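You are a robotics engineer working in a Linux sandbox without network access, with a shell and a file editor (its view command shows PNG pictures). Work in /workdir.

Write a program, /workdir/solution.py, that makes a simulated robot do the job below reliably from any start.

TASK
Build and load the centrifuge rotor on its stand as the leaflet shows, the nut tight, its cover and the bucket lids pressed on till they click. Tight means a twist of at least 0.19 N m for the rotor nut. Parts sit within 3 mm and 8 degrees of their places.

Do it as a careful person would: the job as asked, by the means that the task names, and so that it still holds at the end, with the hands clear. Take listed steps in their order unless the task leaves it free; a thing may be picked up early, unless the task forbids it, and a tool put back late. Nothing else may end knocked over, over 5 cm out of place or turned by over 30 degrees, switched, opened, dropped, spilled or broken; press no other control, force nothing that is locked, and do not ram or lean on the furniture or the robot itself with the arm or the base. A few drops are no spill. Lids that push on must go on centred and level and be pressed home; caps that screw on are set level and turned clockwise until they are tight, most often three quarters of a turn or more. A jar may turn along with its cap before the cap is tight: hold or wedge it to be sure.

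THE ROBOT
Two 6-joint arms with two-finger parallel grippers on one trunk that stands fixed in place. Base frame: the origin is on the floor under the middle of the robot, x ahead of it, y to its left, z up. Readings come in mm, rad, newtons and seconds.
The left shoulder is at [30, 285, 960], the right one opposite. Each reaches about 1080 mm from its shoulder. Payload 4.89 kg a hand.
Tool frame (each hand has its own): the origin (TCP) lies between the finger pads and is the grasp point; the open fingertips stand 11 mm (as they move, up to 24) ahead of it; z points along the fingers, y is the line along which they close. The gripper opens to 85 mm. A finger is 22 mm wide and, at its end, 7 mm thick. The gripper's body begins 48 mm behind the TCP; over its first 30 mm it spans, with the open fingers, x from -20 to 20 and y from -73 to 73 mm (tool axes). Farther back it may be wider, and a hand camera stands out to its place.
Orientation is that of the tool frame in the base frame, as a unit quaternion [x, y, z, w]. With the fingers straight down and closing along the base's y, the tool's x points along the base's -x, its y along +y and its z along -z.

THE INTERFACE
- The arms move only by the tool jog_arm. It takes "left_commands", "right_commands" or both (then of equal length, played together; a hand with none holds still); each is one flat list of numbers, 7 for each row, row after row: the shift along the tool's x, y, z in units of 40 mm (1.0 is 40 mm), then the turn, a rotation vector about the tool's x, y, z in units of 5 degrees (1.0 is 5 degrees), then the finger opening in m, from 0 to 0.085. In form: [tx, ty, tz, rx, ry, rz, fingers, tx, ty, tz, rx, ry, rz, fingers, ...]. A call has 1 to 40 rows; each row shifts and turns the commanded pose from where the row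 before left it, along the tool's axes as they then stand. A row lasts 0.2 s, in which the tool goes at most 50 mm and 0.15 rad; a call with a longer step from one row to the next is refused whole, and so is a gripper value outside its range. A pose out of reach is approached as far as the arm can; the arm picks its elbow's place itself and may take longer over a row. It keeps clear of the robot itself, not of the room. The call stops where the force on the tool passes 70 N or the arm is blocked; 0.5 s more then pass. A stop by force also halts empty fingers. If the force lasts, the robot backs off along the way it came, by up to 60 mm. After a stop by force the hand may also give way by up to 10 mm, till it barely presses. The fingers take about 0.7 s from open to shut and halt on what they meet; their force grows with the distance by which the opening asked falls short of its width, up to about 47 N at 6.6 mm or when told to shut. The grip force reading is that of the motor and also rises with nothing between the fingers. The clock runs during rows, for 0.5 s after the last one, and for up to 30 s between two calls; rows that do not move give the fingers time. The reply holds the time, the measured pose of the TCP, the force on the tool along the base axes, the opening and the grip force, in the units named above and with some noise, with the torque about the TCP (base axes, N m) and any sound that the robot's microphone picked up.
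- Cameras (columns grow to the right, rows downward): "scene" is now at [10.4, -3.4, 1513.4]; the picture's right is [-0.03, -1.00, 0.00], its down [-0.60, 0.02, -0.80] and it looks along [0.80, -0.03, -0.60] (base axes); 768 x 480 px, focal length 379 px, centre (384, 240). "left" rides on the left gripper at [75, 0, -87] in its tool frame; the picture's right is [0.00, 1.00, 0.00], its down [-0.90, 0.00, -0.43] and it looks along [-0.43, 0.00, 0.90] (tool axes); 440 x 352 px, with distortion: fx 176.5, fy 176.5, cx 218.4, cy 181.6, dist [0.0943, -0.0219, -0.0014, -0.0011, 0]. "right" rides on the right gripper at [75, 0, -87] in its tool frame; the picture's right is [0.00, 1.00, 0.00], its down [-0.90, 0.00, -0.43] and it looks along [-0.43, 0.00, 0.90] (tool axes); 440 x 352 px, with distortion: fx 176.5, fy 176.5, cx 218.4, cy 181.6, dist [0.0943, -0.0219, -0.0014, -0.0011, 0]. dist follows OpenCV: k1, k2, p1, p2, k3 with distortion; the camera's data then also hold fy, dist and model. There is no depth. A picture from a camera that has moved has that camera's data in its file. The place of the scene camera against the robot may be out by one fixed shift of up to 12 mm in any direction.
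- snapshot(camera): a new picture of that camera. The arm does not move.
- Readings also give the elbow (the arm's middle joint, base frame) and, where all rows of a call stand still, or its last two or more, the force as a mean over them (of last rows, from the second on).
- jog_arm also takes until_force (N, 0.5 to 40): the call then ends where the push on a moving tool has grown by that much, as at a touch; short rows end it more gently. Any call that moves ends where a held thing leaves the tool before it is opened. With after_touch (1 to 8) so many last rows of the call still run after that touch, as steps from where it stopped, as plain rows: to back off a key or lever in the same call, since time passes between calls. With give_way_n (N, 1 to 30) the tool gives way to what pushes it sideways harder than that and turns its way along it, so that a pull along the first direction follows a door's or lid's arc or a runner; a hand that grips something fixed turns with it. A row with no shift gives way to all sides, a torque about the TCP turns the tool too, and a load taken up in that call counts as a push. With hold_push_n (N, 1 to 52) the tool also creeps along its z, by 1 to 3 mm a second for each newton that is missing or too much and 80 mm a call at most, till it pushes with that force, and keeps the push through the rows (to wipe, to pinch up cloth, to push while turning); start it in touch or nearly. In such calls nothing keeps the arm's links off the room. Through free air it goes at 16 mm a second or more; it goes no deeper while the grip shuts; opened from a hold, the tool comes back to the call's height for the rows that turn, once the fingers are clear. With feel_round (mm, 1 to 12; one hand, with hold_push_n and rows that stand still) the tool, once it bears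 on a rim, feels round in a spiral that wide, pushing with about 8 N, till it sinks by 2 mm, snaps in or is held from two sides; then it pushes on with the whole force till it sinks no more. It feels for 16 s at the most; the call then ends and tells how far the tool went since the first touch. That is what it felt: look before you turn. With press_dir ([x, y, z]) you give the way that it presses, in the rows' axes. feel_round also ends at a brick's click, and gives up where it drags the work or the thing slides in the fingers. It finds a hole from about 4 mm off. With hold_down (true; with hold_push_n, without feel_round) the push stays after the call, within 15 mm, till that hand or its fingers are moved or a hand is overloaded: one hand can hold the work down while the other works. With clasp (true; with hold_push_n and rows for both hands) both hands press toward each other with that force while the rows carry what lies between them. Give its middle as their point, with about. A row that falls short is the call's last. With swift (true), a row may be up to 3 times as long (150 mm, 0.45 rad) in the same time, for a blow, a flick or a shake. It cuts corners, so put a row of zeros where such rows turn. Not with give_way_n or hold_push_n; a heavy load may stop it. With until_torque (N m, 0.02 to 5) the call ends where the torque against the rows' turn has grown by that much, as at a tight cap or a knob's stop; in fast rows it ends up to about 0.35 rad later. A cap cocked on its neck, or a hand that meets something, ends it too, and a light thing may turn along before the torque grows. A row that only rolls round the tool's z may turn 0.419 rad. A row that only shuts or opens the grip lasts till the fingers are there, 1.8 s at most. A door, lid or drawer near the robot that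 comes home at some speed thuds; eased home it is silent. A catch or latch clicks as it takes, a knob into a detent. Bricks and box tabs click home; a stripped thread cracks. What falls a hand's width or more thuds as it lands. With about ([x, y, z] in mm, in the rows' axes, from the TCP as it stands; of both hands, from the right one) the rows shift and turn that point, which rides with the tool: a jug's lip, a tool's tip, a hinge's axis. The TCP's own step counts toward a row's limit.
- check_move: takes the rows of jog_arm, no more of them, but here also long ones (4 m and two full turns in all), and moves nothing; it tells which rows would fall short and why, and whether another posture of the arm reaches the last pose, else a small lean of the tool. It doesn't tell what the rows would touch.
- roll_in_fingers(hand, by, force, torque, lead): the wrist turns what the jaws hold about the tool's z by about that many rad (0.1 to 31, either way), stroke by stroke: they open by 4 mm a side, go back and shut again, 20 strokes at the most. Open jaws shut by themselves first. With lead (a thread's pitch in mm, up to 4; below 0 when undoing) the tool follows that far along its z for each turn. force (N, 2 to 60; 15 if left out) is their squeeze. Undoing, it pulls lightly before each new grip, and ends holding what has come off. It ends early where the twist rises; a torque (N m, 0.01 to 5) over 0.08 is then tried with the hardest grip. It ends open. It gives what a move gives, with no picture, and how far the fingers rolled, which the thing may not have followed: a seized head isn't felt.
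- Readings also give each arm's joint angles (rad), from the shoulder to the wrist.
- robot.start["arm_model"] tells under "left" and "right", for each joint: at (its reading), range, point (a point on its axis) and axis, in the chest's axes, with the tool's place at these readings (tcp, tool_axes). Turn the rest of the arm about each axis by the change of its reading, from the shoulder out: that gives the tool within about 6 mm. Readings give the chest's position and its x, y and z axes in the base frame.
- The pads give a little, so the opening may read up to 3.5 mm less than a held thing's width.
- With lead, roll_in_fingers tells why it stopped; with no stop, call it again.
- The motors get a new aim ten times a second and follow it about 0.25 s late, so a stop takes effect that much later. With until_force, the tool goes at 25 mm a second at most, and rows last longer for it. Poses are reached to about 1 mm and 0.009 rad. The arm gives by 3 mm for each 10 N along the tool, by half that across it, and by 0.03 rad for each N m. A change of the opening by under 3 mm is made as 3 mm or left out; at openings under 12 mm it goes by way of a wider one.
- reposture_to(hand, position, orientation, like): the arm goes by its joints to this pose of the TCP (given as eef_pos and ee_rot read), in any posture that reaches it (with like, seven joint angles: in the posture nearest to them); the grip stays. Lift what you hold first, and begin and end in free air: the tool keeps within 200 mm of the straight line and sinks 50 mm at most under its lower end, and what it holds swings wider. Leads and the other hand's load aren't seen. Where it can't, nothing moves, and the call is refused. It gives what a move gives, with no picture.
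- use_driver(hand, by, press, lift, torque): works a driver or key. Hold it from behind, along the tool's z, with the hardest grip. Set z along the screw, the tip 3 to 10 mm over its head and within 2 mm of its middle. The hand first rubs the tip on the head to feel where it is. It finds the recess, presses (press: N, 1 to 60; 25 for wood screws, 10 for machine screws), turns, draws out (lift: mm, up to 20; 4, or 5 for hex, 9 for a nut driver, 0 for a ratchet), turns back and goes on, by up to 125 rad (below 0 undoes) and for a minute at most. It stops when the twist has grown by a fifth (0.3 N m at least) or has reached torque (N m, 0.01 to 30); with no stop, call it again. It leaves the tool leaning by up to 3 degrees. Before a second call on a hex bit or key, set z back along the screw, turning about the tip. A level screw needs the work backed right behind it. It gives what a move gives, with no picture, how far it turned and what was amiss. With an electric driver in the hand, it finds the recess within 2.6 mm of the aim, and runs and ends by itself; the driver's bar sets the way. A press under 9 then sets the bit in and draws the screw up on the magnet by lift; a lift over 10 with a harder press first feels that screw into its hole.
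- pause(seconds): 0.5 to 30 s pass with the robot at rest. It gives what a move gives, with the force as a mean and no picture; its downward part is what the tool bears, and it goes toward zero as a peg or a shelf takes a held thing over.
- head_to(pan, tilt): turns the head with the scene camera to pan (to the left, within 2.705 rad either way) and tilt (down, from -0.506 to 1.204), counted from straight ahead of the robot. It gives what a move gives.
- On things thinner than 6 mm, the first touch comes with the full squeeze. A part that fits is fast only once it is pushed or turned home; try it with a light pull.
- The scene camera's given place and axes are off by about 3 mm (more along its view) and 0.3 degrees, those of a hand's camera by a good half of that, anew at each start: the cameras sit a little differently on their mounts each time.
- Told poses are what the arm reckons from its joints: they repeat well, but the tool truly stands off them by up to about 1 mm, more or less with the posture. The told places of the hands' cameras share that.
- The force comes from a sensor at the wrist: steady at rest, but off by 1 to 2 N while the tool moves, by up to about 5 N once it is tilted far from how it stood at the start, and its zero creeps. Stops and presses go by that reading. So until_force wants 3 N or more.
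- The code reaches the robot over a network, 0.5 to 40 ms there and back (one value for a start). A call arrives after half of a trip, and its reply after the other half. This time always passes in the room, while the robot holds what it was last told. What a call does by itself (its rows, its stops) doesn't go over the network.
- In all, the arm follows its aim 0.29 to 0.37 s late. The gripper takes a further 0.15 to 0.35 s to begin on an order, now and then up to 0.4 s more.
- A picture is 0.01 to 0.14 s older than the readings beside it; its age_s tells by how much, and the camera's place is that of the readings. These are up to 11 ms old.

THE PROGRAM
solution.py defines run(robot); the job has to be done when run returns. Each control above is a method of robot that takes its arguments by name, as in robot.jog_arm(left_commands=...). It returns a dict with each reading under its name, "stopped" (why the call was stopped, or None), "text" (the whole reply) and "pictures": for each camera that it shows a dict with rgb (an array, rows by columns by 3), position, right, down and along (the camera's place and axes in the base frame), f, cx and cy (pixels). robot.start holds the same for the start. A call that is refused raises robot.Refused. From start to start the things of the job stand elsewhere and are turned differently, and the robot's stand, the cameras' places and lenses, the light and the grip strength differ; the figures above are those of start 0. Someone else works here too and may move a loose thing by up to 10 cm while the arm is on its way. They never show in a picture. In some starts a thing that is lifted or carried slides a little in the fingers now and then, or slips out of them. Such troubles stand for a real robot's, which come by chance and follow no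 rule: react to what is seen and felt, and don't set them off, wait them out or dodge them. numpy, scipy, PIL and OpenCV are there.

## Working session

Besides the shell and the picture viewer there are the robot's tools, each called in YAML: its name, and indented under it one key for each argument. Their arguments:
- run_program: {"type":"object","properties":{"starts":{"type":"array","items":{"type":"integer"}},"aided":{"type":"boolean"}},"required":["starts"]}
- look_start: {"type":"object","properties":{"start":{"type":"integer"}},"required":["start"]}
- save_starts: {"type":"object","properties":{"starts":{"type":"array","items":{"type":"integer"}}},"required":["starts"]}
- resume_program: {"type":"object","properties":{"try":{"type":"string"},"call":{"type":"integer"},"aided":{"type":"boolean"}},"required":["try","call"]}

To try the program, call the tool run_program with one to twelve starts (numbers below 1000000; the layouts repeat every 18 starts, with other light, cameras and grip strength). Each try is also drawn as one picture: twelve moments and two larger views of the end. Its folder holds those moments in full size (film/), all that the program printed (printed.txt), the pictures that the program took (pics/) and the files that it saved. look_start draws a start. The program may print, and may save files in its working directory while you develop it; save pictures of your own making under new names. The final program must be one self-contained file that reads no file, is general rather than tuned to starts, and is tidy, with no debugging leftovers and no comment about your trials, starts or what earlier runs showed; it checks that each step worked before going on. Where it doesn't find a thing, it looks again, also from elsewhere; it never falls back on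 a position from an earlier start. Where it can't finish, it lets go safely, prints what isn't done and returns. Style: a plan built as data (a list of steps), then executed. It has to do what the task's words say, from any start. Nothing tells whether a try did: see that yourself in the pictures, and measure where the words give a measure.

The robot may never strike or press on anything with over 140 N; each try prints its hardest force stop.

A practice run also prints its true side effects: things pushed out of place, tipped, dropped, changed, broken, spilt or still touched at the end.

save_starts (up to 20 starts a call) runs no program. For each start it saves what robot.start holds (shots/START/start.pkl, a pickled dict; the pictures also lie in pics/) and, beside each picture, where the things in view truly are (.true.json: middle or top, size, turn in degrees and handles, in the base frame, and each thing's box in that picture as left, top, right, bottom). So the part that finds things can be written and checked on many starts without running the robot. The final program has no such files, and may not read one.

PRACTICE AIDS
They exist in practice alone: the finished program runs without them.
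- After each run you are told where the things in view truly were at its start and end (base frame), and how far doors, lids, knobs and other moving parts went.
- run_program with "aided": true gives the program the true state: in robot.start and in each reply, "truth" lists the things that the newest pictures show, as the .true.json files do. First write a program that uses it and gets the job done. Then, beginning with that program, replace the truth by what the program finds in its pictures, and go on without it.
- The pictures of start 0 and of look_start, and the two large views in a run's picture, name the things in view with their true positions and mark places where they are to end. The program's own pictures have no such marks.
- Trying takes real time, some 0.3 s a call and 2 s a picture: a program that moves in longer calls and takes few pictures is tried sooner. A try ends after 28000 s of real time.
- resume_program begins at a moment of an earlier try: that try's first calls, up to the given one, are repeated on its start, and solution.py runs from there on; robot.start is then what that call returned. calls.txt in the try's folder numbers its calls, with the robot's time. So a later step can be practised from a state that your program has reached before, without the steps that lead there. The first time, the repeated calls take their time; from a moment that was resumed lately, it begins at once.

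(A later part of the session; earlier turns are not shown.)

View /workdir/runs/029_start2/film.png

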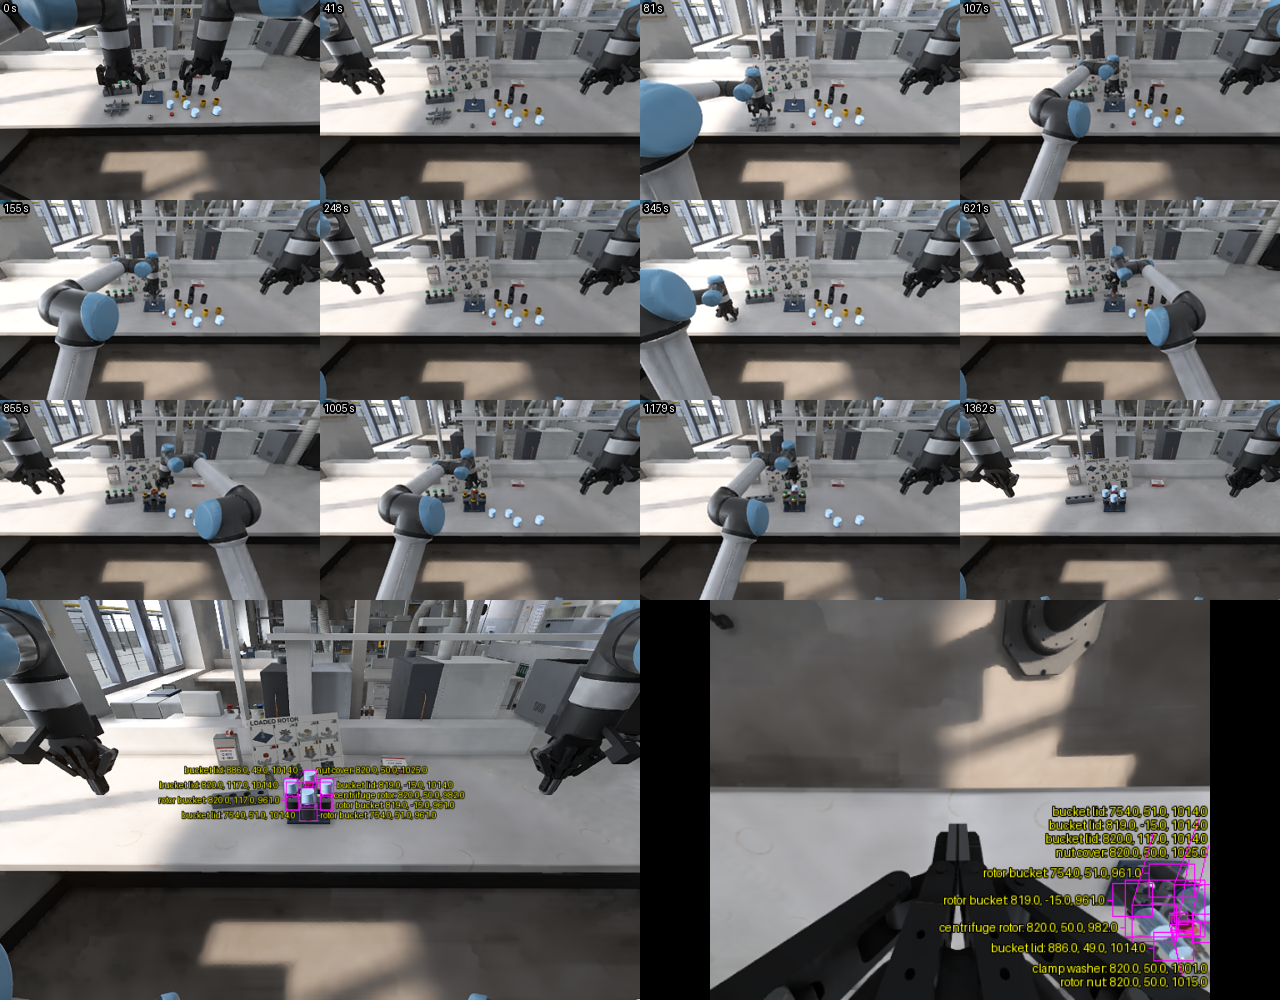

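```bash
cd /workdir && wc -l src/*.py && cat dev/build.py && cat src/10_geometry.py src/20_parts.py
```

```text
  159 src/10_geometry.py
  174 src/20_parts.py
  248 src/30_vision.py
  201 src/35_finding.py
  157 src/40_hand.py
  135 src/45_holds.py
  305 src/50_bench.py
  481 src/60_job.py
 1860 total
"""build.py final | build.py LAST [run_dir step]"""
import sys,glob,base64,pickle
src=''.join(open(f).read() for f in sorted(glob.glob('/workdir/src/*.py')))
if sys.argv[1]!='final':
    res=''
    if len(sys.argv)>3:
        raw=open(glob.glob('/workdir/runs/%s*/state%02d.pkl'%(sys.argv[2],int(sys.argv[3])))[0],'rb').read(); res=base64.b64encode(raw).decode()
        print('resume at call',pickle.loads(raw)['call'])
    src+='\nLAST=%s\nRESUME=%r\nHOOKS=%r\n'%(sys.argv[1],res,open('/workdir/dev/hooks.py').read()+(open('/workdir/tmp/exp.py').read() if 'exp' in sys.argv else ''))+open('/workdir/dev/debug.py').read()
compile(src,'solution.py','exec')
open('/workdir/solution.py','w').write(src)
import copy
import itertools
import math
import re
from contextlib import suppress
from dataclasses import dataclass
from functools import lru_cache

import cv2
import numpy as np
from scipy.ndimage import map_coordinates
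from scipy.spatial import ConvexHull
from scipy.spatial.transform import Rotation

# ------------------------------------------------------------------ geometry
# Lengths are in mm and angles in degrees. A pose is a 4 x 4 matrix.

UP = np.array([0.0, 0.0, 1.0])


def pose(at=(0, 0, 0), turn=(0, 0, 0)):
    """The pose with its origin at `at`, turned by the rotation vector `turn`."""
    m = np.eye(4)
    m[:3, :3] = cv2.Rodrigues(np.radians(np.asarray(turn, float)))[0]
    m[:3, 3] = at
    return m


def upright(at, yaw=0.0):
    return pose(at, (0, 0, yaw))


def spun(m, by):
    """The pose, turned about its own z axis."""
    return m @ pose(turn=(0, 0, by))


def inverse(m):
    out = np.eye(4)
    out[:3, :3] = m[:3, :3].T
    out[:3, 3] = -m[:3, :3].T @ m[:3, 3]
    return out


def apply(m, points):
    return np.asarray(points, float) @ m[:3, :3].T + m[:3, 3]


def shifted(m, by):
    out = m.copy()
    out[:3, 3] += by
    return out


def turn_between(a, b):
    """The rotation vector, in a's axes, that turns pose a into pose b."""
    return Rotation.from_matrix(a[:3, :3].T @ b[:3, :3]).as_rotvec(degrees=True)


def yaw_of(m):
    return math.degrees(math.atan2(m[1, 0], m[0, 0]))


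def tilt_of(m):
    return math.degrees(math.acos(np.clip(m[2, 2], -1, 1)))


def wrap(angle, period=360.0):
    return (angle + period / 2) % period - period / 2


def norm(v):
    return float(np.linalg.norm(v))


def circle(radius, z, n=48):
    a = np.arange(n) * 2 * np.pi / n
    return np.stack([radius * np.cos(a), radius * np.sin(a), np.full(n, float(z))], -1)


def lathe(*profile):
    """Corners of a round convex body, from (radius, height) pairs."""
    return np.vstack([circle(r, z) for r, z in profile])


def block(xs, ys, zs):
    return np.array([[x, y, z] for x in xs for y in ys for z in zs], float)


def subdivide(ring, longest=6.0):
    """The closed line through these corners, with no piece longer than `longest`."""
    sides = np.roll(ring, -1, 0) - ring
    pieces = np.ceil(np.linalg.norm(sides, axis=1) / longest).clip(1).astype(int)
    which = np.repeat(np.arange(len(ring)), pieces)
    share = (np.arange(len(which)) - (np.cumsum(pieces) - pieces)[which]) / pieces[which]
    return ring[which] + sides[which] * share[:, None]


class Solid:
    """A convex body. `tone` names the colour channel in which its outline shows."""

    def __init__(self, corners, tone=None):
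        self.corners = np.asarray(corners, float)
        self.tone = tone
        hull = ConvexHull(self.corners)
        self.planes = np.unique(hull.equations.round(4), axis=0)
        self.faces = self.corners[hull.simplices]

    def crosses(self, eye, points, grow, reach=1.0):
        """Whether the sight lines to the points, `reach` times as long, pass through the body."""
        start = self.planes[:, :3] @ eye + self.planes[:, 3] - grow
        rate = (points - eye) @ self.planes[:, :3].T
        rate[np.abs(rate) < 1e-9] = 1e-9
        t = -start / rate
        enter = np.where(rate < 0, t, 0).max(-1)
        leave = np.where(rate > 0, t, np.inf).min(-1)
        return enter < np.minimum(leave, reach)


class Shape:
    """Convex solids, with closed lines on them as (corners, tone).

    A crease has that tone within it, a band has it above.
    """

    def __init__(self, solids, creases=(), bands=()):
        self.solids, self.creases, self.bands = list(solids), list(creases), list(bands)
        self.corners = np.vstack([s.corners for s in self.solids])
        points = np.vstack([subdivide(face) for solid in self.solids for face in solid.faces])
        self.surface = points[np.unique(np.rint(points / 6), axis=0, return_index=True)[1]]


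def posts_at(at, posts):
    """Obstacles are upright posts, as rows of x, y, top and radius. This moves them to a pose."""
    posts = np.array(posts, float)
    return np.column_stack([apply(at, posts[:, :3]), posts[:, 3]])


def posts_under(points):
    """Thin posts that reach up to these points."""
    points = points[np.argsort(-points[:, 2])]
    tops = points[np.unique(np.rint(points[:, :2] / 8), axis=0, return_index=True)[1]]
    return np.column_stack([tops, np.full(len(tops), 5)])


def distances(points, posts):
    """How far each point lies beside, and how far above, each post."""
    apart = points[:, None] - posts[:, :3]
    return np.hypot(apart[..., 0], apart[..., 1]) - posts[:, 3], apart[..., 2]


def clearance(points, posts):
    return float(np.maximum(*distances(points, posts)).min(initial=math.inf))


def rise_over(points, posts, gap):
    """How far the points have to rise, or may sink, to pass over the posts with this gap."""
    beside, above = distances(points, posts)
    return float(np.where(beside < gap, gap - above, -math.inf).max())


# --------------------------------------------------------------------- parts
# A part's frame has its origin in the middle of its foot and z along its axis.

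def trunnion(y0, y1):
    return np.vstack([circle(3.5, y, 16)[:, [0, 2, 1]] + [0, 0, PIN_HEIGHT] for y in (y0, y1)])


def fork_arm(side, quarter):
    """One arm of a rotor fork, as the solids before and behind its notch."""
    ys = (side * 23.5, side * 31.5)
    turn = upright((0, 0, 0), 90 * quarter)
    pieces = [block((31.5, 59), ys, (0, 22)),
              block((59, 72), ys, (0, 10)),
              np.vstack([block((70.5, 82), ys, (5, 18)), block((73, 77), ys, (0, 22))])]
    return [Solid(apply(turn, piece)) for piece in pieces]


def fork_top(side, quarter):
    y0, y1 = sorted((side * 23.5, side * 31.5))
    return apply(upright((0, 0, 0), 90 * quarter), [[31.5, y0, 22], [58.5, y0, 22], [58.5, y1, 22], [31.5, y1, 22]])


def square(half, z):
    return np.array([[half, half, z], [-half, half, z], [-half, -half, z], [half, -half, z]], float)


PIN_HEIGHT = 56.4
FORK_ARMS = [(side, quarter) for side in (-1, 1) for quarter in range(4)]

STAND = Shape(
    [Solid(np.vstack([square(80.1, 0), square(80.1, 8), square(79.1, 9)]), "dark"),
     Solid(lathe((22.2, 9), (22.2, 15))), Solid(lathe((14.2, 9), (14.2, 66))),
     Solid(block((-7, 7), (-7, 7), (66, 80))), Solid(lathe((4, 66), (4, 113), (3, 114)), "any")],
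    [(circle(22.2, 15.2), "light"), (circle(14.2, 66), "any")])
ROTOR = Shape(
    [Solid(block((-31.5, 31.5), (-31.5, 31.5), (0, 22))), Solid(lathe((18, 22), (18, 31), (17, 32)))]
    + [solid for arm in FORK_ARMS for solid in fork_arm(*arm)],
    [(circle(4.6, 32), "dark"), (circle(17.5, 31.8), "any"), (square(31.5, 22), "any")]
    + [(fork_top(*arm), "any") for arm in FORK_ARMS])
WASHER = Shape([Solid(lathe((15.5, 0), (16, 1), (16, 5), (15.2, 6)), "yellow")])
NUT = Shape([Solid(lathe((15, 0), (15, 13)), "any"), Solid(lathe((11.2, 13), (11.2, 20), (10.4, 21)), "any")],
            [(circle(4.2, 21), "dark"), (circle(4.2, 0), "dark")]
            + [(circle(*rim), "any") for rim in ((11, 20.6), (11.4, 13.1), (14.8, 13), (14.6, 0))])
COVER = Shape([Solid(lathe((14.5, 0), (14.5, 11.5), (13, 13)), "red")], [(circle(11.9, 0), "dark")])
BUCKET = Shape(
    [Solid(lathe((20.5, 0), (22, 2), (22.4, 67.8)), "dark"), Solid(lathe((20.2, 67.8), (20.2, 77), (19.5, 78)), "dark"),
     Solid(trunnion(22, 31)), Solid(trunnion(-22, -31))],
    [(circle(18.8, 78), "dark")])
BUCKET_MOUTH = Shape([Solid(lathe((20.2, 68), (20.2, 78)))], [(circle(18.2, 78), "dark")])
PINS = Shape([Solid(lathe((22.4, 0), (22.4, 67.8))), Solid(lathe((20.2, 67.8), (20.2, 78))),
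              Solid(trunnion(22, 31), "any"), Solid(trunnion(-22, -31), "any")])
SLEEVE = Shape([Solid(lathe((16.4, 0), (17.4, 1.5), (17.4, 38)), "yellow"),
                Solid(lathe((20.3, 38), (20.3, 46.5)), "yellow")],
               [(circle(14.6, 46.5), "dark"), (circle(14.6, 0), "dark")])
TUBE_CAP = Solid(lathe((14.7, 92), (14.7, 104), (13.8, 105)), "green")
TUBE = Shape([Solid(lathe((5.5, 0), (13.8, 16), (13.8, 92))), TUBE_CAP])
BARE_TUBE = Shape([Solid(lathe((4.6, 0), (12.8, 16), (12.8, 79.5)), "dark"), TUBE_CAP])
LID = Shape([Solid(lathe((24, 0), (24, 47), (23.5, 47.7)), "any")],
            [(circle(23.8, 47.5), "blue"), (circle(21, 0), "any")],
            [(circle(24, 5.7), "light")] * 3)  # only the band tells a lid's ends apart, so it counts threefold


STAND_POSTS = [(0, 0, 7, 80), (0, 0, 15, 22), (0, 0, 66, 14.5), (0, 0, 80, 10), (0, 0, 114, 4)] + [
    (*corner, 8) for corner in subdivide(square(73, 7), 10)]
ROTOR_POSTS = [(0, 0, 22, 31.5), (0, 0, 32, 18)] + [
    (*apply(upright((0, 0, 0), 90 * quarter), (along, side * 27.5, 22)), 4.5)
    for side, quarter in FORK_ARMS for along in range(20, 81, 6)]
# The leaflet leans back behind the stand.
LEAFLET_POSTS = [(220 + back, aside, 1.4 * back + 10, 20) for back in range(10, 190, 25) for aside in range(-330, 331, 30)]
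# Where a fallen part may rest by the stand: the height, and how near to and how far from the spindle.
STAND_LEVELS = ((0, 72, 135), (9, 25, 80), (88, 20, 85))
RACK_POSTS = [(0, 0, 38, 38)]
FORK_RADIUS = 66.0
PITCH = 1.25  # of the spindle's thread
CARRY_GAP = 15.0  # between a hand, with what it holds, and all that it passes
HOVER = 14.0  # over the entry to its seat, where a part is lined up


@dataclass(frozen=True, eq=False)
class Kind:
    name: str
    shape: Shape
    posts: list         # the room that it takes up
    count: int
    mark: tuple         # round mark on top that gives it away: tone, inner and outer radius, radius around
    colour: tuple       # tone and least value of that tone on the mark
    patch: tuple        # that gives it away when it lies on its side: least value of that tone, radius, height
    width: float        # between the finger pads
    grip_height: float  # of the fingertips over its foot
    leans: tuple        # that the tool may have
    lift: float         # how far straight up it may have to go, before it can be carried off
    seat: float         # height of its foot over the stand's foot, when fitted
    entry: float        # how far above that it begins to go in
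    tilts: tuple = ()   # at which it comes to rest when it has fallen over
    onto: str = None    # the part in a fork that it has to meet
    period: float = 0   # turn after which it looks the same; 0 if it is round
    raised: float = 0   # height of its foot over the bench, if it stands in a rack
    short: float = -4   # how far above its seat the hand stops lowering it
    enough: float = 9   # how near to its seat it has to get before it is let go

    @property
    def height(self):
        return self.shape.corners[:, 2].max()

    @property
    def bare(self):
        """Its shape as seen in the open. Of a tube in a rack or a sleeve only the cap is sure to show."""
        return BARE_TUBE if self.shape is TUBE else self.shape

    @property
    def seated(self):
        """Its shape as seen on the stand. A bucket's sides do not show against the stand's plate."""
        return BUCKET_MOUTH if self.shape is BUCKET else self.shape

    def middle(self, at):
        return apply(at, UP * self.height / 2)

    def resting(self, ground, tilt, yaw=0.0):
        """Its pose with its middle over a place on the ground, and its top tilted toward `yaw`."""
        at = pose(turn=(0, tilt, 0)) @ pose(UP * -self.height / 2)
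        return upright(ground - UP * apply(at, self.shape.corners)[:, 2].min(), yaw) @ at


STEEP, LEANING = (0, 3, 6, 10, 14, 18), (8, 12, 16, 20, 24, 28, 32, 36, 40)
KINDS = {kind.name: kind for kind in (
    Kind("rotor", ROTOR, ROTOR_POSTS, 1, ("dark", 0, 4.6, 10), ("dark", -0.65), None,
         width=63, grip_height=3, leans=STEEP, lift=45, seat=66, entry=48, period=90, enough=11),
    Kind("washer", WASHER, [(0, 0, 6, 16)], 1, ("yellow", 6, 15, 22), ("yellow", 0.04), None,
         width=32, grip_height=1, leans=STEEP, lift=45, seat=98, entry=16),
    Kind("nut", NUT, [(0, 0, 21, 15)], 1, ("dark", 0, 4.2, 9), ("dark", -0.65), (-0.95, 18, 10),
         width=30, grip_height=2.5, leans=(0,), lift=45, seat=104.3, entry=8, tilts=(90, 121), enough=10.5),
    Kind("cover", COVER, [(0, 0, 13, 14.5)], 1, ("red", 0, 14, 20), ("red", 0.2), (0.2, 15, 6.5),
         width=29, grip_height=2, leans=STEEP, lift=45, seat=118, entry=7.5, tilts=(90,), enough=5.5),
    Kind("bucket", BUCKET, [(0, 0, 78, 22.5), (0, 27, 60, 4.5), (0, -27, 60, 4.5)], 4,
         ("dark", 0, 18, 27), ("dark", -0.3), (-0.52, 42, 39),
         width=44.8, grip_height=61.8, leans=LEANING, lift=85, seat=22, entry=66, tilts=(90,),
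         period=180, short=6.5, enough=10.5),
    Kind("sleeve", SLEEVE, [(0, 0, 46.5, 20.3)], 4, ("yellow", 15, 20, 27), ("yellow", 0.25), (0.15, 30, 23),
         width=40.6, grip_height=33, leans=LEANING, lift=60, seat=62, entry=38, tilts=(86,),
         onto="bucket", short=6, enough=16),
    Kind("tube", TUBE, [(0, 0, 105, 14.7)], 4, ("green", 0, 14, 20), ("green", 0.1), (0.1, 15, 100),
         width=29.4, grip_height=88, leans=LEANING, lift=112, seat=27, entry=81, tilts=(89,), onto="sleeve", raised=4),
    Kind("lid", LID, [(0, 0, 47.7, 24)], 4, ("blue", 0, 23, 31), ("blue", 0.05), (0.03, 33, 24),
         width=48, grip_height=20, leans=LEANING, lift=60, seat=90, entry=42, tilts=(90,), onto="sleeve"),
)}


def fingertip(opening):
    """How far the fingertips stand ahead of the TCP at this opening."""
    return -32.5 + math.sqrt(56.5 ** 2 - (opening / 2 - 6.5) ** 2)


@lru_cache(maxsize=None)
def gripper(opening):
    """The gripper with its camera, in the tool's frame and a little oversize."""
    half, tip = opening / 2, fingertip(opening)
    solids = [Solid(block((-22, 22), (-38, 38), (-90, -48))), Solid(lathe((38, -150), (38, -62))),
              Solid(block((30, 100), (-20, 20), (-135, -90)))]
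    for s in (-1, 1):
        solids += [Solid(block((-11, 11), (s * half, s * (half + 8)), (tip, tip - 38))),
                   Solid(np.vstack([block((-8, 8), (s * half, s * (half + 11)), (tip - 10,)),
                                    block((-8, 8), (s * half, s * (half + 15)), (tip - 38,))])),
                   Solid(np.vstack([block((-19, 19), (s * (half + 2), s * (half + 16)), (tip - 36,)),
                                    block((-19, 19), (s * (half + 2), s * (half + 30)), (tip - 52,)),
                                    block((-19, 19), (s * 12, s * max(half + 30, 52)), (-75,))]))]
    return Shape(solids)


FINGERTIPS = Shape(
    [Solid(block((-10.5, 8.5), (s * 42.6, s * 51.1), (10.6, -25.5)), "dark") for s in (-1, 1)]
    + [Solid(np.vstack([block((-3.6, 9.7), (s * 44.6, s * 53.7), (-3, -25.5)),
                        block((-3.6, 9.7), (s * 44.6, s * 51), (0.9,))]), "dark") for s in (-1, 1)])
```

```bash
cd /workdir && cat src/30_vision.py
```

```text
# -------------------------------------------------------------------- vision

TONES = {
    "dark": (-0.36, -0.40, -0.24),
    "light": (0.36, 0.40, 0.24),
    "yellow": (0.5, 0.4, -0.9),
    "red": (1.0, -0.7, -0.3),
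    "green": (-0.7, 1.0, -0.3),
    "blue": (-0.7, -0.5, 1.2),
}


class View:
    """A picture, white-balanced on the bench, with its camera's lens and pose."""

    def __init__(self, picture):
        rgb = np.asarray(picture["rgb"], np.float32)
        level = rgb.mean(-1)
        plain = (level >= np.percentile(level, 60)) & (np.ptp(rgb, axis=-1) <= 0.25 * level)
        self.rgb = rgb / np.median(rgb[plain] if plain.any() else rgb.reshape(-1, 3), axis=0).clip(20)
        self.smooth = cv2.GaussianBlur(self.rgb, (0, 0), 0.7)
        u, _, vt = np.linalg.svd(np.array([picture[k] for k in ("right", "down", "along")], float).T)
        self.told = pose(picture["position"])
        self.told[:3, :3] = u @ vt
        self.pose = self.told
        self.focal = np.array([picture["f"], picture.get("fy", picture["f"])], float)
        self.centre = np.array([picture["cx"], picture["cy"]], float)
        self.dist = np.array(picture.get("dist", np.zeros(5)), float)
        self.size = np.array(rgb.shape[1::-1])
        self.free = np.ones(rgb.shape[:2], np.uint8)
        self.screens = []

    @property
    def eye(self):
        return self.pose[:3, 3]

    def bend(self, xy):
        k1, k2, p1, p2, k3 = self.dist
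        x, y = xy[..., 0], xy[..., 1]
        r2 = x * x + y * y
        rc = np.minimum(r2, 3.0)
        gain = 1 + rc * (k1 + rc * (k2 + rc * k3))
        return np.stack([x * gain + 2 * p1 * x * y + p2 * (rc + 2 * np.minimum(x * x, 3)),
                         y * gain + 2 * p2 * x * y + p1 * (rc + 2 * np.minimum(y * y, 3))], -1)

    def pixels(self, local):
        """Pixels of points that are given in the camera's frame."""
        return self.bend(local[..., :2] / np.maximum(local[..., 2:], 1.0)) * self.focal + self.centre

    def project(self, points):
        return self.pixels(apply(inverse(self.pose), points))

    def on_level(self, pixels, z):
        """Where the sight lines through these pixels meet the height z."""
        goal = (np.asarray(pixels, float) - self.centre) / self.focal
        xy = goal.copy()
        for _ in range(12):
            xy += 0.9 * (goal - self.bend(xy))
        ray = np.concatenate([xy, np.ones_like(xy[..., :1])], -1) @ self.pose[:3, :3].T
        return self.eye + ray * (z - self.eye[2]) / np.minimum(ray[..., 2:], -1e-3)

    def shows(self, pixels, border=2):
        inside = ((pixels >= border) & (pixels <= self.size - 1 - border)).all(-1)
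        at = np.clip(np.rint(pixels), 0, self.size - 1).astype(int)
        return inside & (self.free[at[..., 1], at[..., 0]] > 0)

    def colours(self, pixels, image=None):
        image = self.smooth if image is None else image
        where = [pixels[..., 1], pixels[..., 0]]
        return np.stack([map_coordinates(image[..., c], where, order=1, mode="nearest") for c in range(3)], -1)

    def outline(self, local):
        """Indices of the corners on a convex body's outline, clockwise in the picture."""
        flat = local[:, :2] / np.maximum(local[:, 2:], 1.0)
        return cv2.convexHull(flat.astype(np.float32), returnPoints=False)[:, 0]

    def mask(self, shape, at, grow=0):
        """The pixels that a shape covers."""
        out = np.zeros_like(self.free)
        for solid in shape.solids:
            local = apply(inverse(self.pose) @ at, solid.corners)
            if (local[:, 2] > 5).all():
                polygon = np.rint(self.pixels(subdivide(local[self.outline(local)])).clip(-2000, 2000) * 8)
                cv2.fillPoly(out, [polygon.astype(np.int32)], 1, shift=3)
        kernel = cv2.getStructuringElement(cv2.MORPH_ELLIPSE, (2 * abs(grow) + 1,) * 2)
        return (cv2.dilate if grow > 0 else cv2.erode)(out, kernel)

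    def without(self, placed, grow=3):
        """This view, less the pixels that are covered by these pairs of shape and pose."""
        out = copy.copy(self)
        for shape, at in placed:
            out.free = out.free & (1 - self.mask(shape, at, grow))
        return out

    def behind(self, placed):
        """This view, less what is hidden behind these pairs of shape and pose."""
        out = copy.copy(self)
        out.screens = self.screens + placed
        return out


def edge_points(view, shape, at, spacing=2.0):
    """Visible points on a shape's edges: their places in the shape, pixels, normals and tones."""
    to_camera = inverse(view.pose) @ at
    eye = inverse(to_camera)[:3, 3]
    lines = [(s.corners[view.outline(apply(to_camera, s.corners))], s.tone, k)
             for k, s in enumerate(shape.solids) if s.tone]
    lines += [(corners[::-1] if eye[2] > corners[0, 2] else corners, tone, -1) for corners, tone in shape.creases]
    lines += [(corners[::-1], tone, -1) for corners, tone in shape.bands]
    found = []
    for corners, tone, owner in lines:
        ring = np.vstack([subdivide(corners), corners[:1]])
        run = np.r_[0, np.cumsum(np.linalg.norm(np.diff(view.pixels(apply(to_camera, ring)), axis=0), axis=1))]
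        marks = (np.arange(spacing / 2, min(run[-1], 4000), spacing) + np.array([[0], [-1.5], [1.5]])) % max(run[-1], 1)
        points = np.stack([np.interp(marks, run, ring[:, c]) for c in range(3)], -1)
        found.append((points, np.tile([*TONES.get(tone, (0, 0, 0)), owner], (1, marks.shape[1], 1))))
    points, tags = (np.concatenate(column, axis=1) for column in zip(*found))
    local = apply(to_camera, points)
    pixels = view.pixels(local)
    tangent = pixels[2] - pixels[1]
    length = np.linalg.norm(tangent, axis=1)
    normals = tangent[:, ::-1] * [1, -1] / length.clip(1e-6)[:, None]
    points, pixels, tones, owners = points[0], pixels[0], tags[0, :, :3], tags[0, :, 3]
    keep = view.shows(pixels) & (local[0, :, 2] > 10) & (length > 2.5)
    for k, solid in enumerate(shape.solids):
        outlines = (0.3, np.inf) if solid.tone else (0.0, 1.0)
        for rival, (grow, reach) in ((owners < 0, (-0.3, 1.0)), ((owners >= 0) & (owners != k), outlines)):
            test = keep & rival
            if test.any():
                keep[test] = ~solid.crosses(eye, points[test], grow, reach)
    for screen, stands in view.screens:
        to_screen = inverse(stands) @ at
        for solid in screen.solids:
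            keep[keep] = ~solid.crosses(apply(to_screen, eye), apply(to_screen, points[keep]), 1.0, 0.98)
    return points[keep], pixels[keep], normals[keep], tones[keep]


def find_edges(view, pixels, normals, tones, span):
    """For each point, how far out along its normal the nearest clear edge lies, and its strength."""
    step = 0.5
    offsets = np.arange(-span - 1.5, span + 1.51, step)
    line = pixels[:, None] + offsets[None, :, None] * normals[:, None]
    side = normals[:, None, ::-1] * [1, -1]
    profile = sum(view.colours(line + k * side) for k in (-1, 0, 1)) / 3
    fall = (profile[:, :-4] - profile[:, 4:]) / 2
    plain = ~tones.any(-1)
    strength = np.where(plain[:, None], np.linalg.norm(fall, axis=-1) / 1.7, (fall * tones[:, None]).sum(-1))
    before, here, after = strength[:, :-2], strength[:, 1:-1], strength[:, 2:]
    offsets = offsets[3:-3]
    peaks = np.where((here >= before) & (here > after), here, 0) * view.shows(line[:, 3:-3], 1)
    best = np.argmax(peaks * np.exp(-(offsets / span) ** 2), axis=1)
    pick = np.arange(len(best)), best
    bow = np.minimum(before[pick] - 2 * here[pick] + after[pick], -1e-6)
    return offsets[best] + step * np.clip((before[pick] - after[pick]) / (2 * bow), -1, 1), peaks[pick].clip(0)


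@dataclass
class Fit:
    """Fitted values, and for each shape which of its edge points bear them out."""
    values: np.ndarray
    borne: list

    def support(self, which=slice(None)):
        borne = np.concatenate(self.borne[which])
        return float(borne.mean()) if len(borne) >= 8 else 0.0


def fit_edges(layout, spread, spans=(6, 3, 2, 1.5), start=None):
    """Fits the values for which shapes lie on the edges in their pictures.

    layout(values) lists (view, camera pose, shape, shape's pose); `spread` is how far from zero
    each value is expected to lie.
    """
    spread = np.asarray(spread, float)
    values = np.zeros(len(spread)) if start is None else np.array(start, float)
    for span in spans:
        seen = []
        for view, camera, shape, at in layout(values):
            view.pose = camera
            points, pixels, normals, tones = edge_points(view, shape, at)
            offsets, strength = find_edges(view, pixels, normals, tones, span)
            seen.append((points, normals, pixels + offsets[:, None] * normals, strength))
        strength = np.concatenate([s[3] for s in seen])
        trust = np.clip((strength - 0.008) / 0.04, 0, 1)

        def misses(v):
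            return np.concatenate([((view.pixels(apply(inverse(camera) @ at, points)) - goal) * normals).sum(-1)
                                   for (view, camera, _, at), (points, normals, goal, _) in zip(layout(v), seen)])

        miss = misses(values)
        slope = np.stack([(misses(values + 0.01 * e) - miss) / 0.01 for e in np.eye(len(values))], -1)
        change = np.zeros(len(values))
        for width in np.geomspace(span / 2, max(0.35, span / 6), 6):
            weight = trust / (1 + ((miss + slope @ change) / width) ** 2) ** 2 / 0.5 ** 2
            normal = slope.T @ (slope * weight[:, None]) + np.diag(spread ** -2)
            change = -np.linalg.solve(normal, slope.T @ (weight * miss) + values / spread ** 2)
        values = values + change
        miss = miss + slope @ change
    return Fit(values, np.split((np.abs(miss) < 0.9) & (strength > 0.015), np.cumsum([len(s[0]) for s in seen])[:-1]))


def best_shift(view, shape, at, shifts):
    """Of these shifts of a shape, the one that lays its edges on the strongest edges in the picture."""
    points, _, normals, tones = edge_points(view, shape, at, 3.0)
    if not len(points):
        return shifts[0] * 0, 0.0
    pixels = view.project(apply(at, points)[None] + shifts[:, None])
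    fall = (view.colours(pixels - normals) - view.colours(pixels + normals)) / 2
    strength = np.where(tones.any(-1), (fall * tones).sum(-1), np.linalg.norm(fall, axis=-1) / 1.7)
    scores = (np.tanh(strength / 0.06) * view.shows(pixels)).mean(-1)
    return shifts[np.argmax(scores)], float(scores.max())


def grid(*spans):
    """All shifts on a grid, from one (half width, step) for each axis."""
    axes = [np.arange(-half, half + step / 2, step) for half, step in spans]
    return np.stack(np.meshgrid(*axes, indexing="ij"), -1).reshape(-1, len(axes))


def from_above(view, centre, half, scale):
    """The picture laid out on the level plane through `centre`: colours, what is seen, and places."""
    steps = np.arange(-half, half + scale / 2, scale)
    places = centre + np.stack(np.meshgrid(steps, steps, [0.0], indexing="ij"), -1)[:, :, 0]
    local = apply(inverse(view.pose), places)
    pixels = view.pixels(local)
    seen = view.shows(pixels, 1) & (local[..., 2] > 20)
    maps = pixels.astype(np.float32)
    return cv2.remap(view.smooth, maps[..., 0], maps[..., 1], cv2.INTER_LINEAR), seen, places


def spots(view, mark, centre, half, most=8):
    """Places where a round mark stands out from the ring around it, the clearest first."""
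    tone, inner, outer, around = mark
    scale = max(1.0, outer / 8)
    colours, seen, places = from_above(view, centre, half, scale)
    channel = (colours @ np.float32(TONES[tone])) * seen
    n = math.ceil(around / scale)
    radius = np.hypot(*np.mgrid[-n:n + 1, -n:n + 1]) * scale
    means = []
    for kernel in ((radius >= inner) & (radius < outer), (radius > outer + 1) & (radius <= around)):
        kernel = np.float32(kernel) / kernel.sum()
        share, total = (cv2.filter2D(np.float32(a), -1, kernel, borderType=cv2.BORDER_CONSTANT) for a in (seen, channel))
        means.append(np.where(share > 0.6, total / share.clip(0.1), np.nan))
    contrast = np.nan_to_num(means[0] - means[1]).astype(np.float32)
    peaks = (contrast >= cv2.dilate(contrast, np.ones((2 * n + 1,) * 2))) & (contrast > 0.04)
    return places[peaks][np.argsort(-contrast[peaks])[:most]]
```

```bash
cd /workdir && cat src/35_finding.py
```

```text
# ------------------------------------------------------------ finding things

STILL = np.zeros((1, 3))


@dataclass
class Sighting:
    pose: np.ndarray
    support: float
    count: int

    @property
    def weight(self):
        """How far the share of fitting edge points stands out from chance."""
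        return (self.support - 0.35) * math.sqrt(self.count)

    @property
    def sure(self):
        return self.weight >= 3 or self.support >= 0.72


def fit_resting(view, shape, guess, turn=1e-3):
    """Fits a shape that rests near the guessed pose, and may be turned by about `turn` from it."""
    middle = apply(guess, shape.corners.mean(0))

    def place(v):
        return upright(middle + v[:3], v[3]) @ shifted(guess, -middle)

    fit = fit_edges(lambda v: [(view, view.pose, shape, place(v))], [8, 8, 0.4, turn], (3, 2, 1.5))
    return Sighting(place(fit.values), fit.support(), len(fit.borne[0]))


def has_colour(view, kind, at):
    _, inner, outer, _ = kind.mark
    tone, least = kind.colour
    pixels = view.project(apply(at, circle((inner + outer) / 2, kind.height, 24)))
    pixels = pixels[view.shows(pixels, 1)]
    return len(pixels) >= 10 and np.median(view.colours(pixels) @ TONES[tone]) > least


def best_turn(view, shape, at, turns):
    """The pose, turned about its own axis by the one of these turns that fits the picture best."""
    return max((at @ pose(turn=(0, 0, turn)) for turn in turns), key=lambda p: best_shift(view, shape, p, STILL)[1])


def turn_to_pins(view, at, turns):
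    """A bucket's pose, turned to where its pins show."""
    rough = best_turn(view, PINS, at, turns)
    fit = fit_edges(lambda v: [(view, view.pose, PINS, rough @ pose(turn=(0, 0, v[0])))], [3], (2, 1.5))
    return rough @ pose(turn=(0, 0, fit.values[0]))


def find_parts(view, kind, centre, half):
    """Parts of this kind that stand on the bench within `half` of `centre`, the surest first."""
    found = []
    for top in spots(view, kind.mark, centre + UP * (kind.raised + kind.height), half, kind.count + 10):
        guess = upright(top - UP * kind.height)
        if not has_colour(view, kind, guess):
            continue
        if kind.shape is ROTOR:
            sighting = fit_resting(view, ROTOR, best_turn(view, ROTOR, guess, range(0, 90, 2)), 10)
        else:
            shift, _ = best_shift(view, kind.shape, guess, grid((8, 1), (8, 1), (0, 1)))
            sighting = fit_resting(view, kind.shape, shifted(guess, shift))
        if sighting.count >= 20 and sighting.support >= 0.5 and has_colour(view, kind, sighting.pose):
            if kind.shape is BUCKET:
                sighting.pose = turn_to_pins(view, sighting.pose, range(0, 180, 3))
            found.append(sighting)
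    return sorted(found, key=lambda s: -s.support)


def has_patch(view, kind, at):
    least, radius, height = kind.patch
    pixels = view.project(apply(at, UP * height) + circle(radius / 3, 0, 12))
    pixels = pixels[view.shows(pixels, 1)]
    return len(pixels) >= 6 and np.percentile(view.colours(pixels) @ TONES[kind.colour[0]], 70) > least


def find_inverted(view, kind, centre, half):
    """Parts of this kind that stand on their head."""
    for top in spots(view, kind.mark, centre + UP * kind.height, half, kind.count + 4):
        guess = pose(top, (0, 180, 0))
        if has_patch(view, kind, guess):
            shift, _ = best_shift(view, kind.shape, guess, grid((10, 1), (10, 1), (0, 1)))
            yield fit_resting(view, kind.shape, shifted(guess, shift))


def pin_shine(view, at, height):
    """How brightly something like a pair of pins stands out on a lying bucket, this far from its foot."""
    points = np.array([circle(27.5, height + off, 120) for off in (0, -7, 7)])
    pixels = view.project(apply(at, points))
    level = view.colours(pixels).mean(-1)
    clear = view.shows(pixels).all(0) & (np.abs(points[0, :, 0]) < 20.5)
    clear &= ~BUCKET.solids[0].crosses(apply(inverse(at), view.eye), points[0], 0)
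    return float(((level[0] - level[1:].max(0)).clip(0) * clear).reshape(2, -1).sum(0).max())


def fit_lying(view, kind, guess, turn):
    """Fits a part that lies on its side. A bucket fits the worse for pins that show at its wrong end."""
    sighting = fit_resting(view, kind.bare, guess, turn)
    if kind.shape is BUCKET:
        right, wrong = (pin_shine(view, sighting.pose, height) for height in (PIN_HEIGHT, kind.height - PIN_HEIGHT))
        sighting.support -= np.clip(2 * (wrong - right - 0.03), 0, 0.3)
    return sighting


def find_lying(view, kind, centre, half, tilt):
    """Parts of this kind that lie on their side, each both ways round."""
    _, radius, height = kind.patch
    lying = kind.resting(centre, tilt)
    patch, shape = apply(lying, UP * height), kind.bare
    shifts = grid((radius // 4 * 2 + 4, 2), (radius // 4 * 2 + 4, 2), (0, 1))
    yaws = np.linspace(0, 360, 24 + int(kind.height / 5) * 2, endpoint=False)
    for spot in spots(view, (kind.colour[0], 0, radius, 1.3 * radius), patch, half, kind.count + 8):
        guesses = [upright(spot, yaw) @ shifted(lying, -patch) for yaw in yaws]
        if has_patch(view, kind, guesses[0]):
            tries = [best_shift(view, shape, guess, shifts) for guess in guesses]
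            first = max(range(len(tries)), key=lambda k: tries[k][1])
            for k in (first, first - len(tries) // 2):
                yield fit_lying(view, kind, shifted(guesses[k], tries[k][0]), 10)


def find_fallen(view, kind, centre, half):
    sightings = [sighting for tilt in kind.tilts for sighting in find_lying(view, kind, centre, half, tilt)]
    if kind.patch and kind.height < 50:
        sightings += find_inverted(view, kind, centre, half)
    return [s for s in sightings if s.count >= 30 and s.support >= 0.5 and has_patch(view, kind, s.pose)
            and view.shows(view.project(apply(s.pose, kind.shape.surface))).mean() > 0.7]


def find_near(view, kind, at):
    """A part that is still about where it was."""
    stands = tilt_of(at) < 20
    guess = shifted(at, best_shift(view, kind.shape if stands else kind.bare, at, grid((5, 1), (5, 1), (0, 1)))[0])
    if stands:
        sighting = fit_resting(view, kind.shape, guess, 4 if kind.shape is ROTOR else 1e-3)
    else:
        sighting = fit_lying(view, kind, guess, 4)
    sighting.pose[2, 3] = at[2, 3]
    coloured = has_colour(view, kind, sighting.pose) if stands else has_patch(view, kind, sighting.pose)
    return [sighting] if sighting.count >= 20 and sighting.support >= 0.5 and (coloured or sighting.weight > 5) else []


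def find_stand(view, centre, half):
    """The stand, by its dark blue base plate."""
    colours, seen, places = from_above(view, centre + UP * 9, half, 4.0)
    navy = np.float32((colours[..., 2] > 1.2 * colours[..., 0]) & (colours[..., 2] < 0.8) & seen)
    share = cv2.blur(navy, (40, 40))
    guess = upright(places[np.unravel_index(np.argmax(share), share.shape)] - UP * 9)
    if share.max() < 0.3:
        return None
    shifts = grid((24, 2), (24, 2), (0, 1))
    tries = [(turned, *best_shift(view, STAND, turned, shifts))
             for turned in (guess @ pose(turn=(0, 0, turn)) for turn in range(-45, 45, 3))]
    turned, shift, _ = max(tries, key=lambda t: t[2])
    sighting = fit_resting(view, STAND, shifted(turned, shift), 5)
    return sighting if sighting.support >= 0.35 else None


def fingers_in(views, mount):
    """A view that shows only the open fingertips, before the lightest ground that these views give."""
    view = copy.copy(views[0])
    view.smooth = np.max([v.smooth for v in views], axis=0)
    view.pose = mount
    row = round(view.project([0, 0, fingertip(OPEN)])[1])
    view.free = np.zeros_like(view.free)
    view.free[row - 22:row + 30] = 1
    return view


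def calibrate(views, mount, stand):
    """Fits a hand camera's pose on the tool, and the stand's pose, to views of the stand and the fingertips."""
    fingers = fingers_in(views, mount)
    mount = shifted(mount, -best_shift(fingers, FINGERTIPS, np.eye(4), grid((6, 0.75), (6, 0.75), (6, 1.5)))[0])
    for view in views:
        view.pose = view.tool @ mount
    stand = shifted(stand, np.median([best_shift(v, STAND, stand, grid((24, 1.5), (24, 1.5), (6, 3)))[0] for v in views], 0))

    def unpack(v):
        return shifted(mount, v[:3]) @ pose(turn=v[3:6]), shifted(stand, v[6:9]) @ pose(turn=(0, 0, v[9]))

    def layout(v):
        camera, place = unpack(v)
        return [(fingers, camera, FINGERTIPS, np.eye(4))] + [
            (view, view.tool @ camera, STAND, shifted(place, v[10 + 3 * k:13 + 3 * k])) for k, view in enumerate(views)]

    fit = fit_edges(layout, [3] * 3 + [0.4] * 3 + [10] * 3 + [3] + [0.8] * 3 * len(views), (6, 4, 3, 2, 1.5))
    return (*unpack(fit.values), fit.support())


def fit_held(view, kind, shape, grip, spread, spans):
    """Fits a part in the fingers; its pose is in the tool's frame."""
    about = pose(UP * fingertip(kind.width))

    def place(v):
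        return about @ pose(v[:3], v[3:]) @ inverse(about) @ grip

    fit = fit_edges(lambda v: [(view, view.pose, shape, view.tool @ place(v))], spread, spans)
    return Sighting(place(fit.values), fit.support(), len(fit.borne[0]))
```

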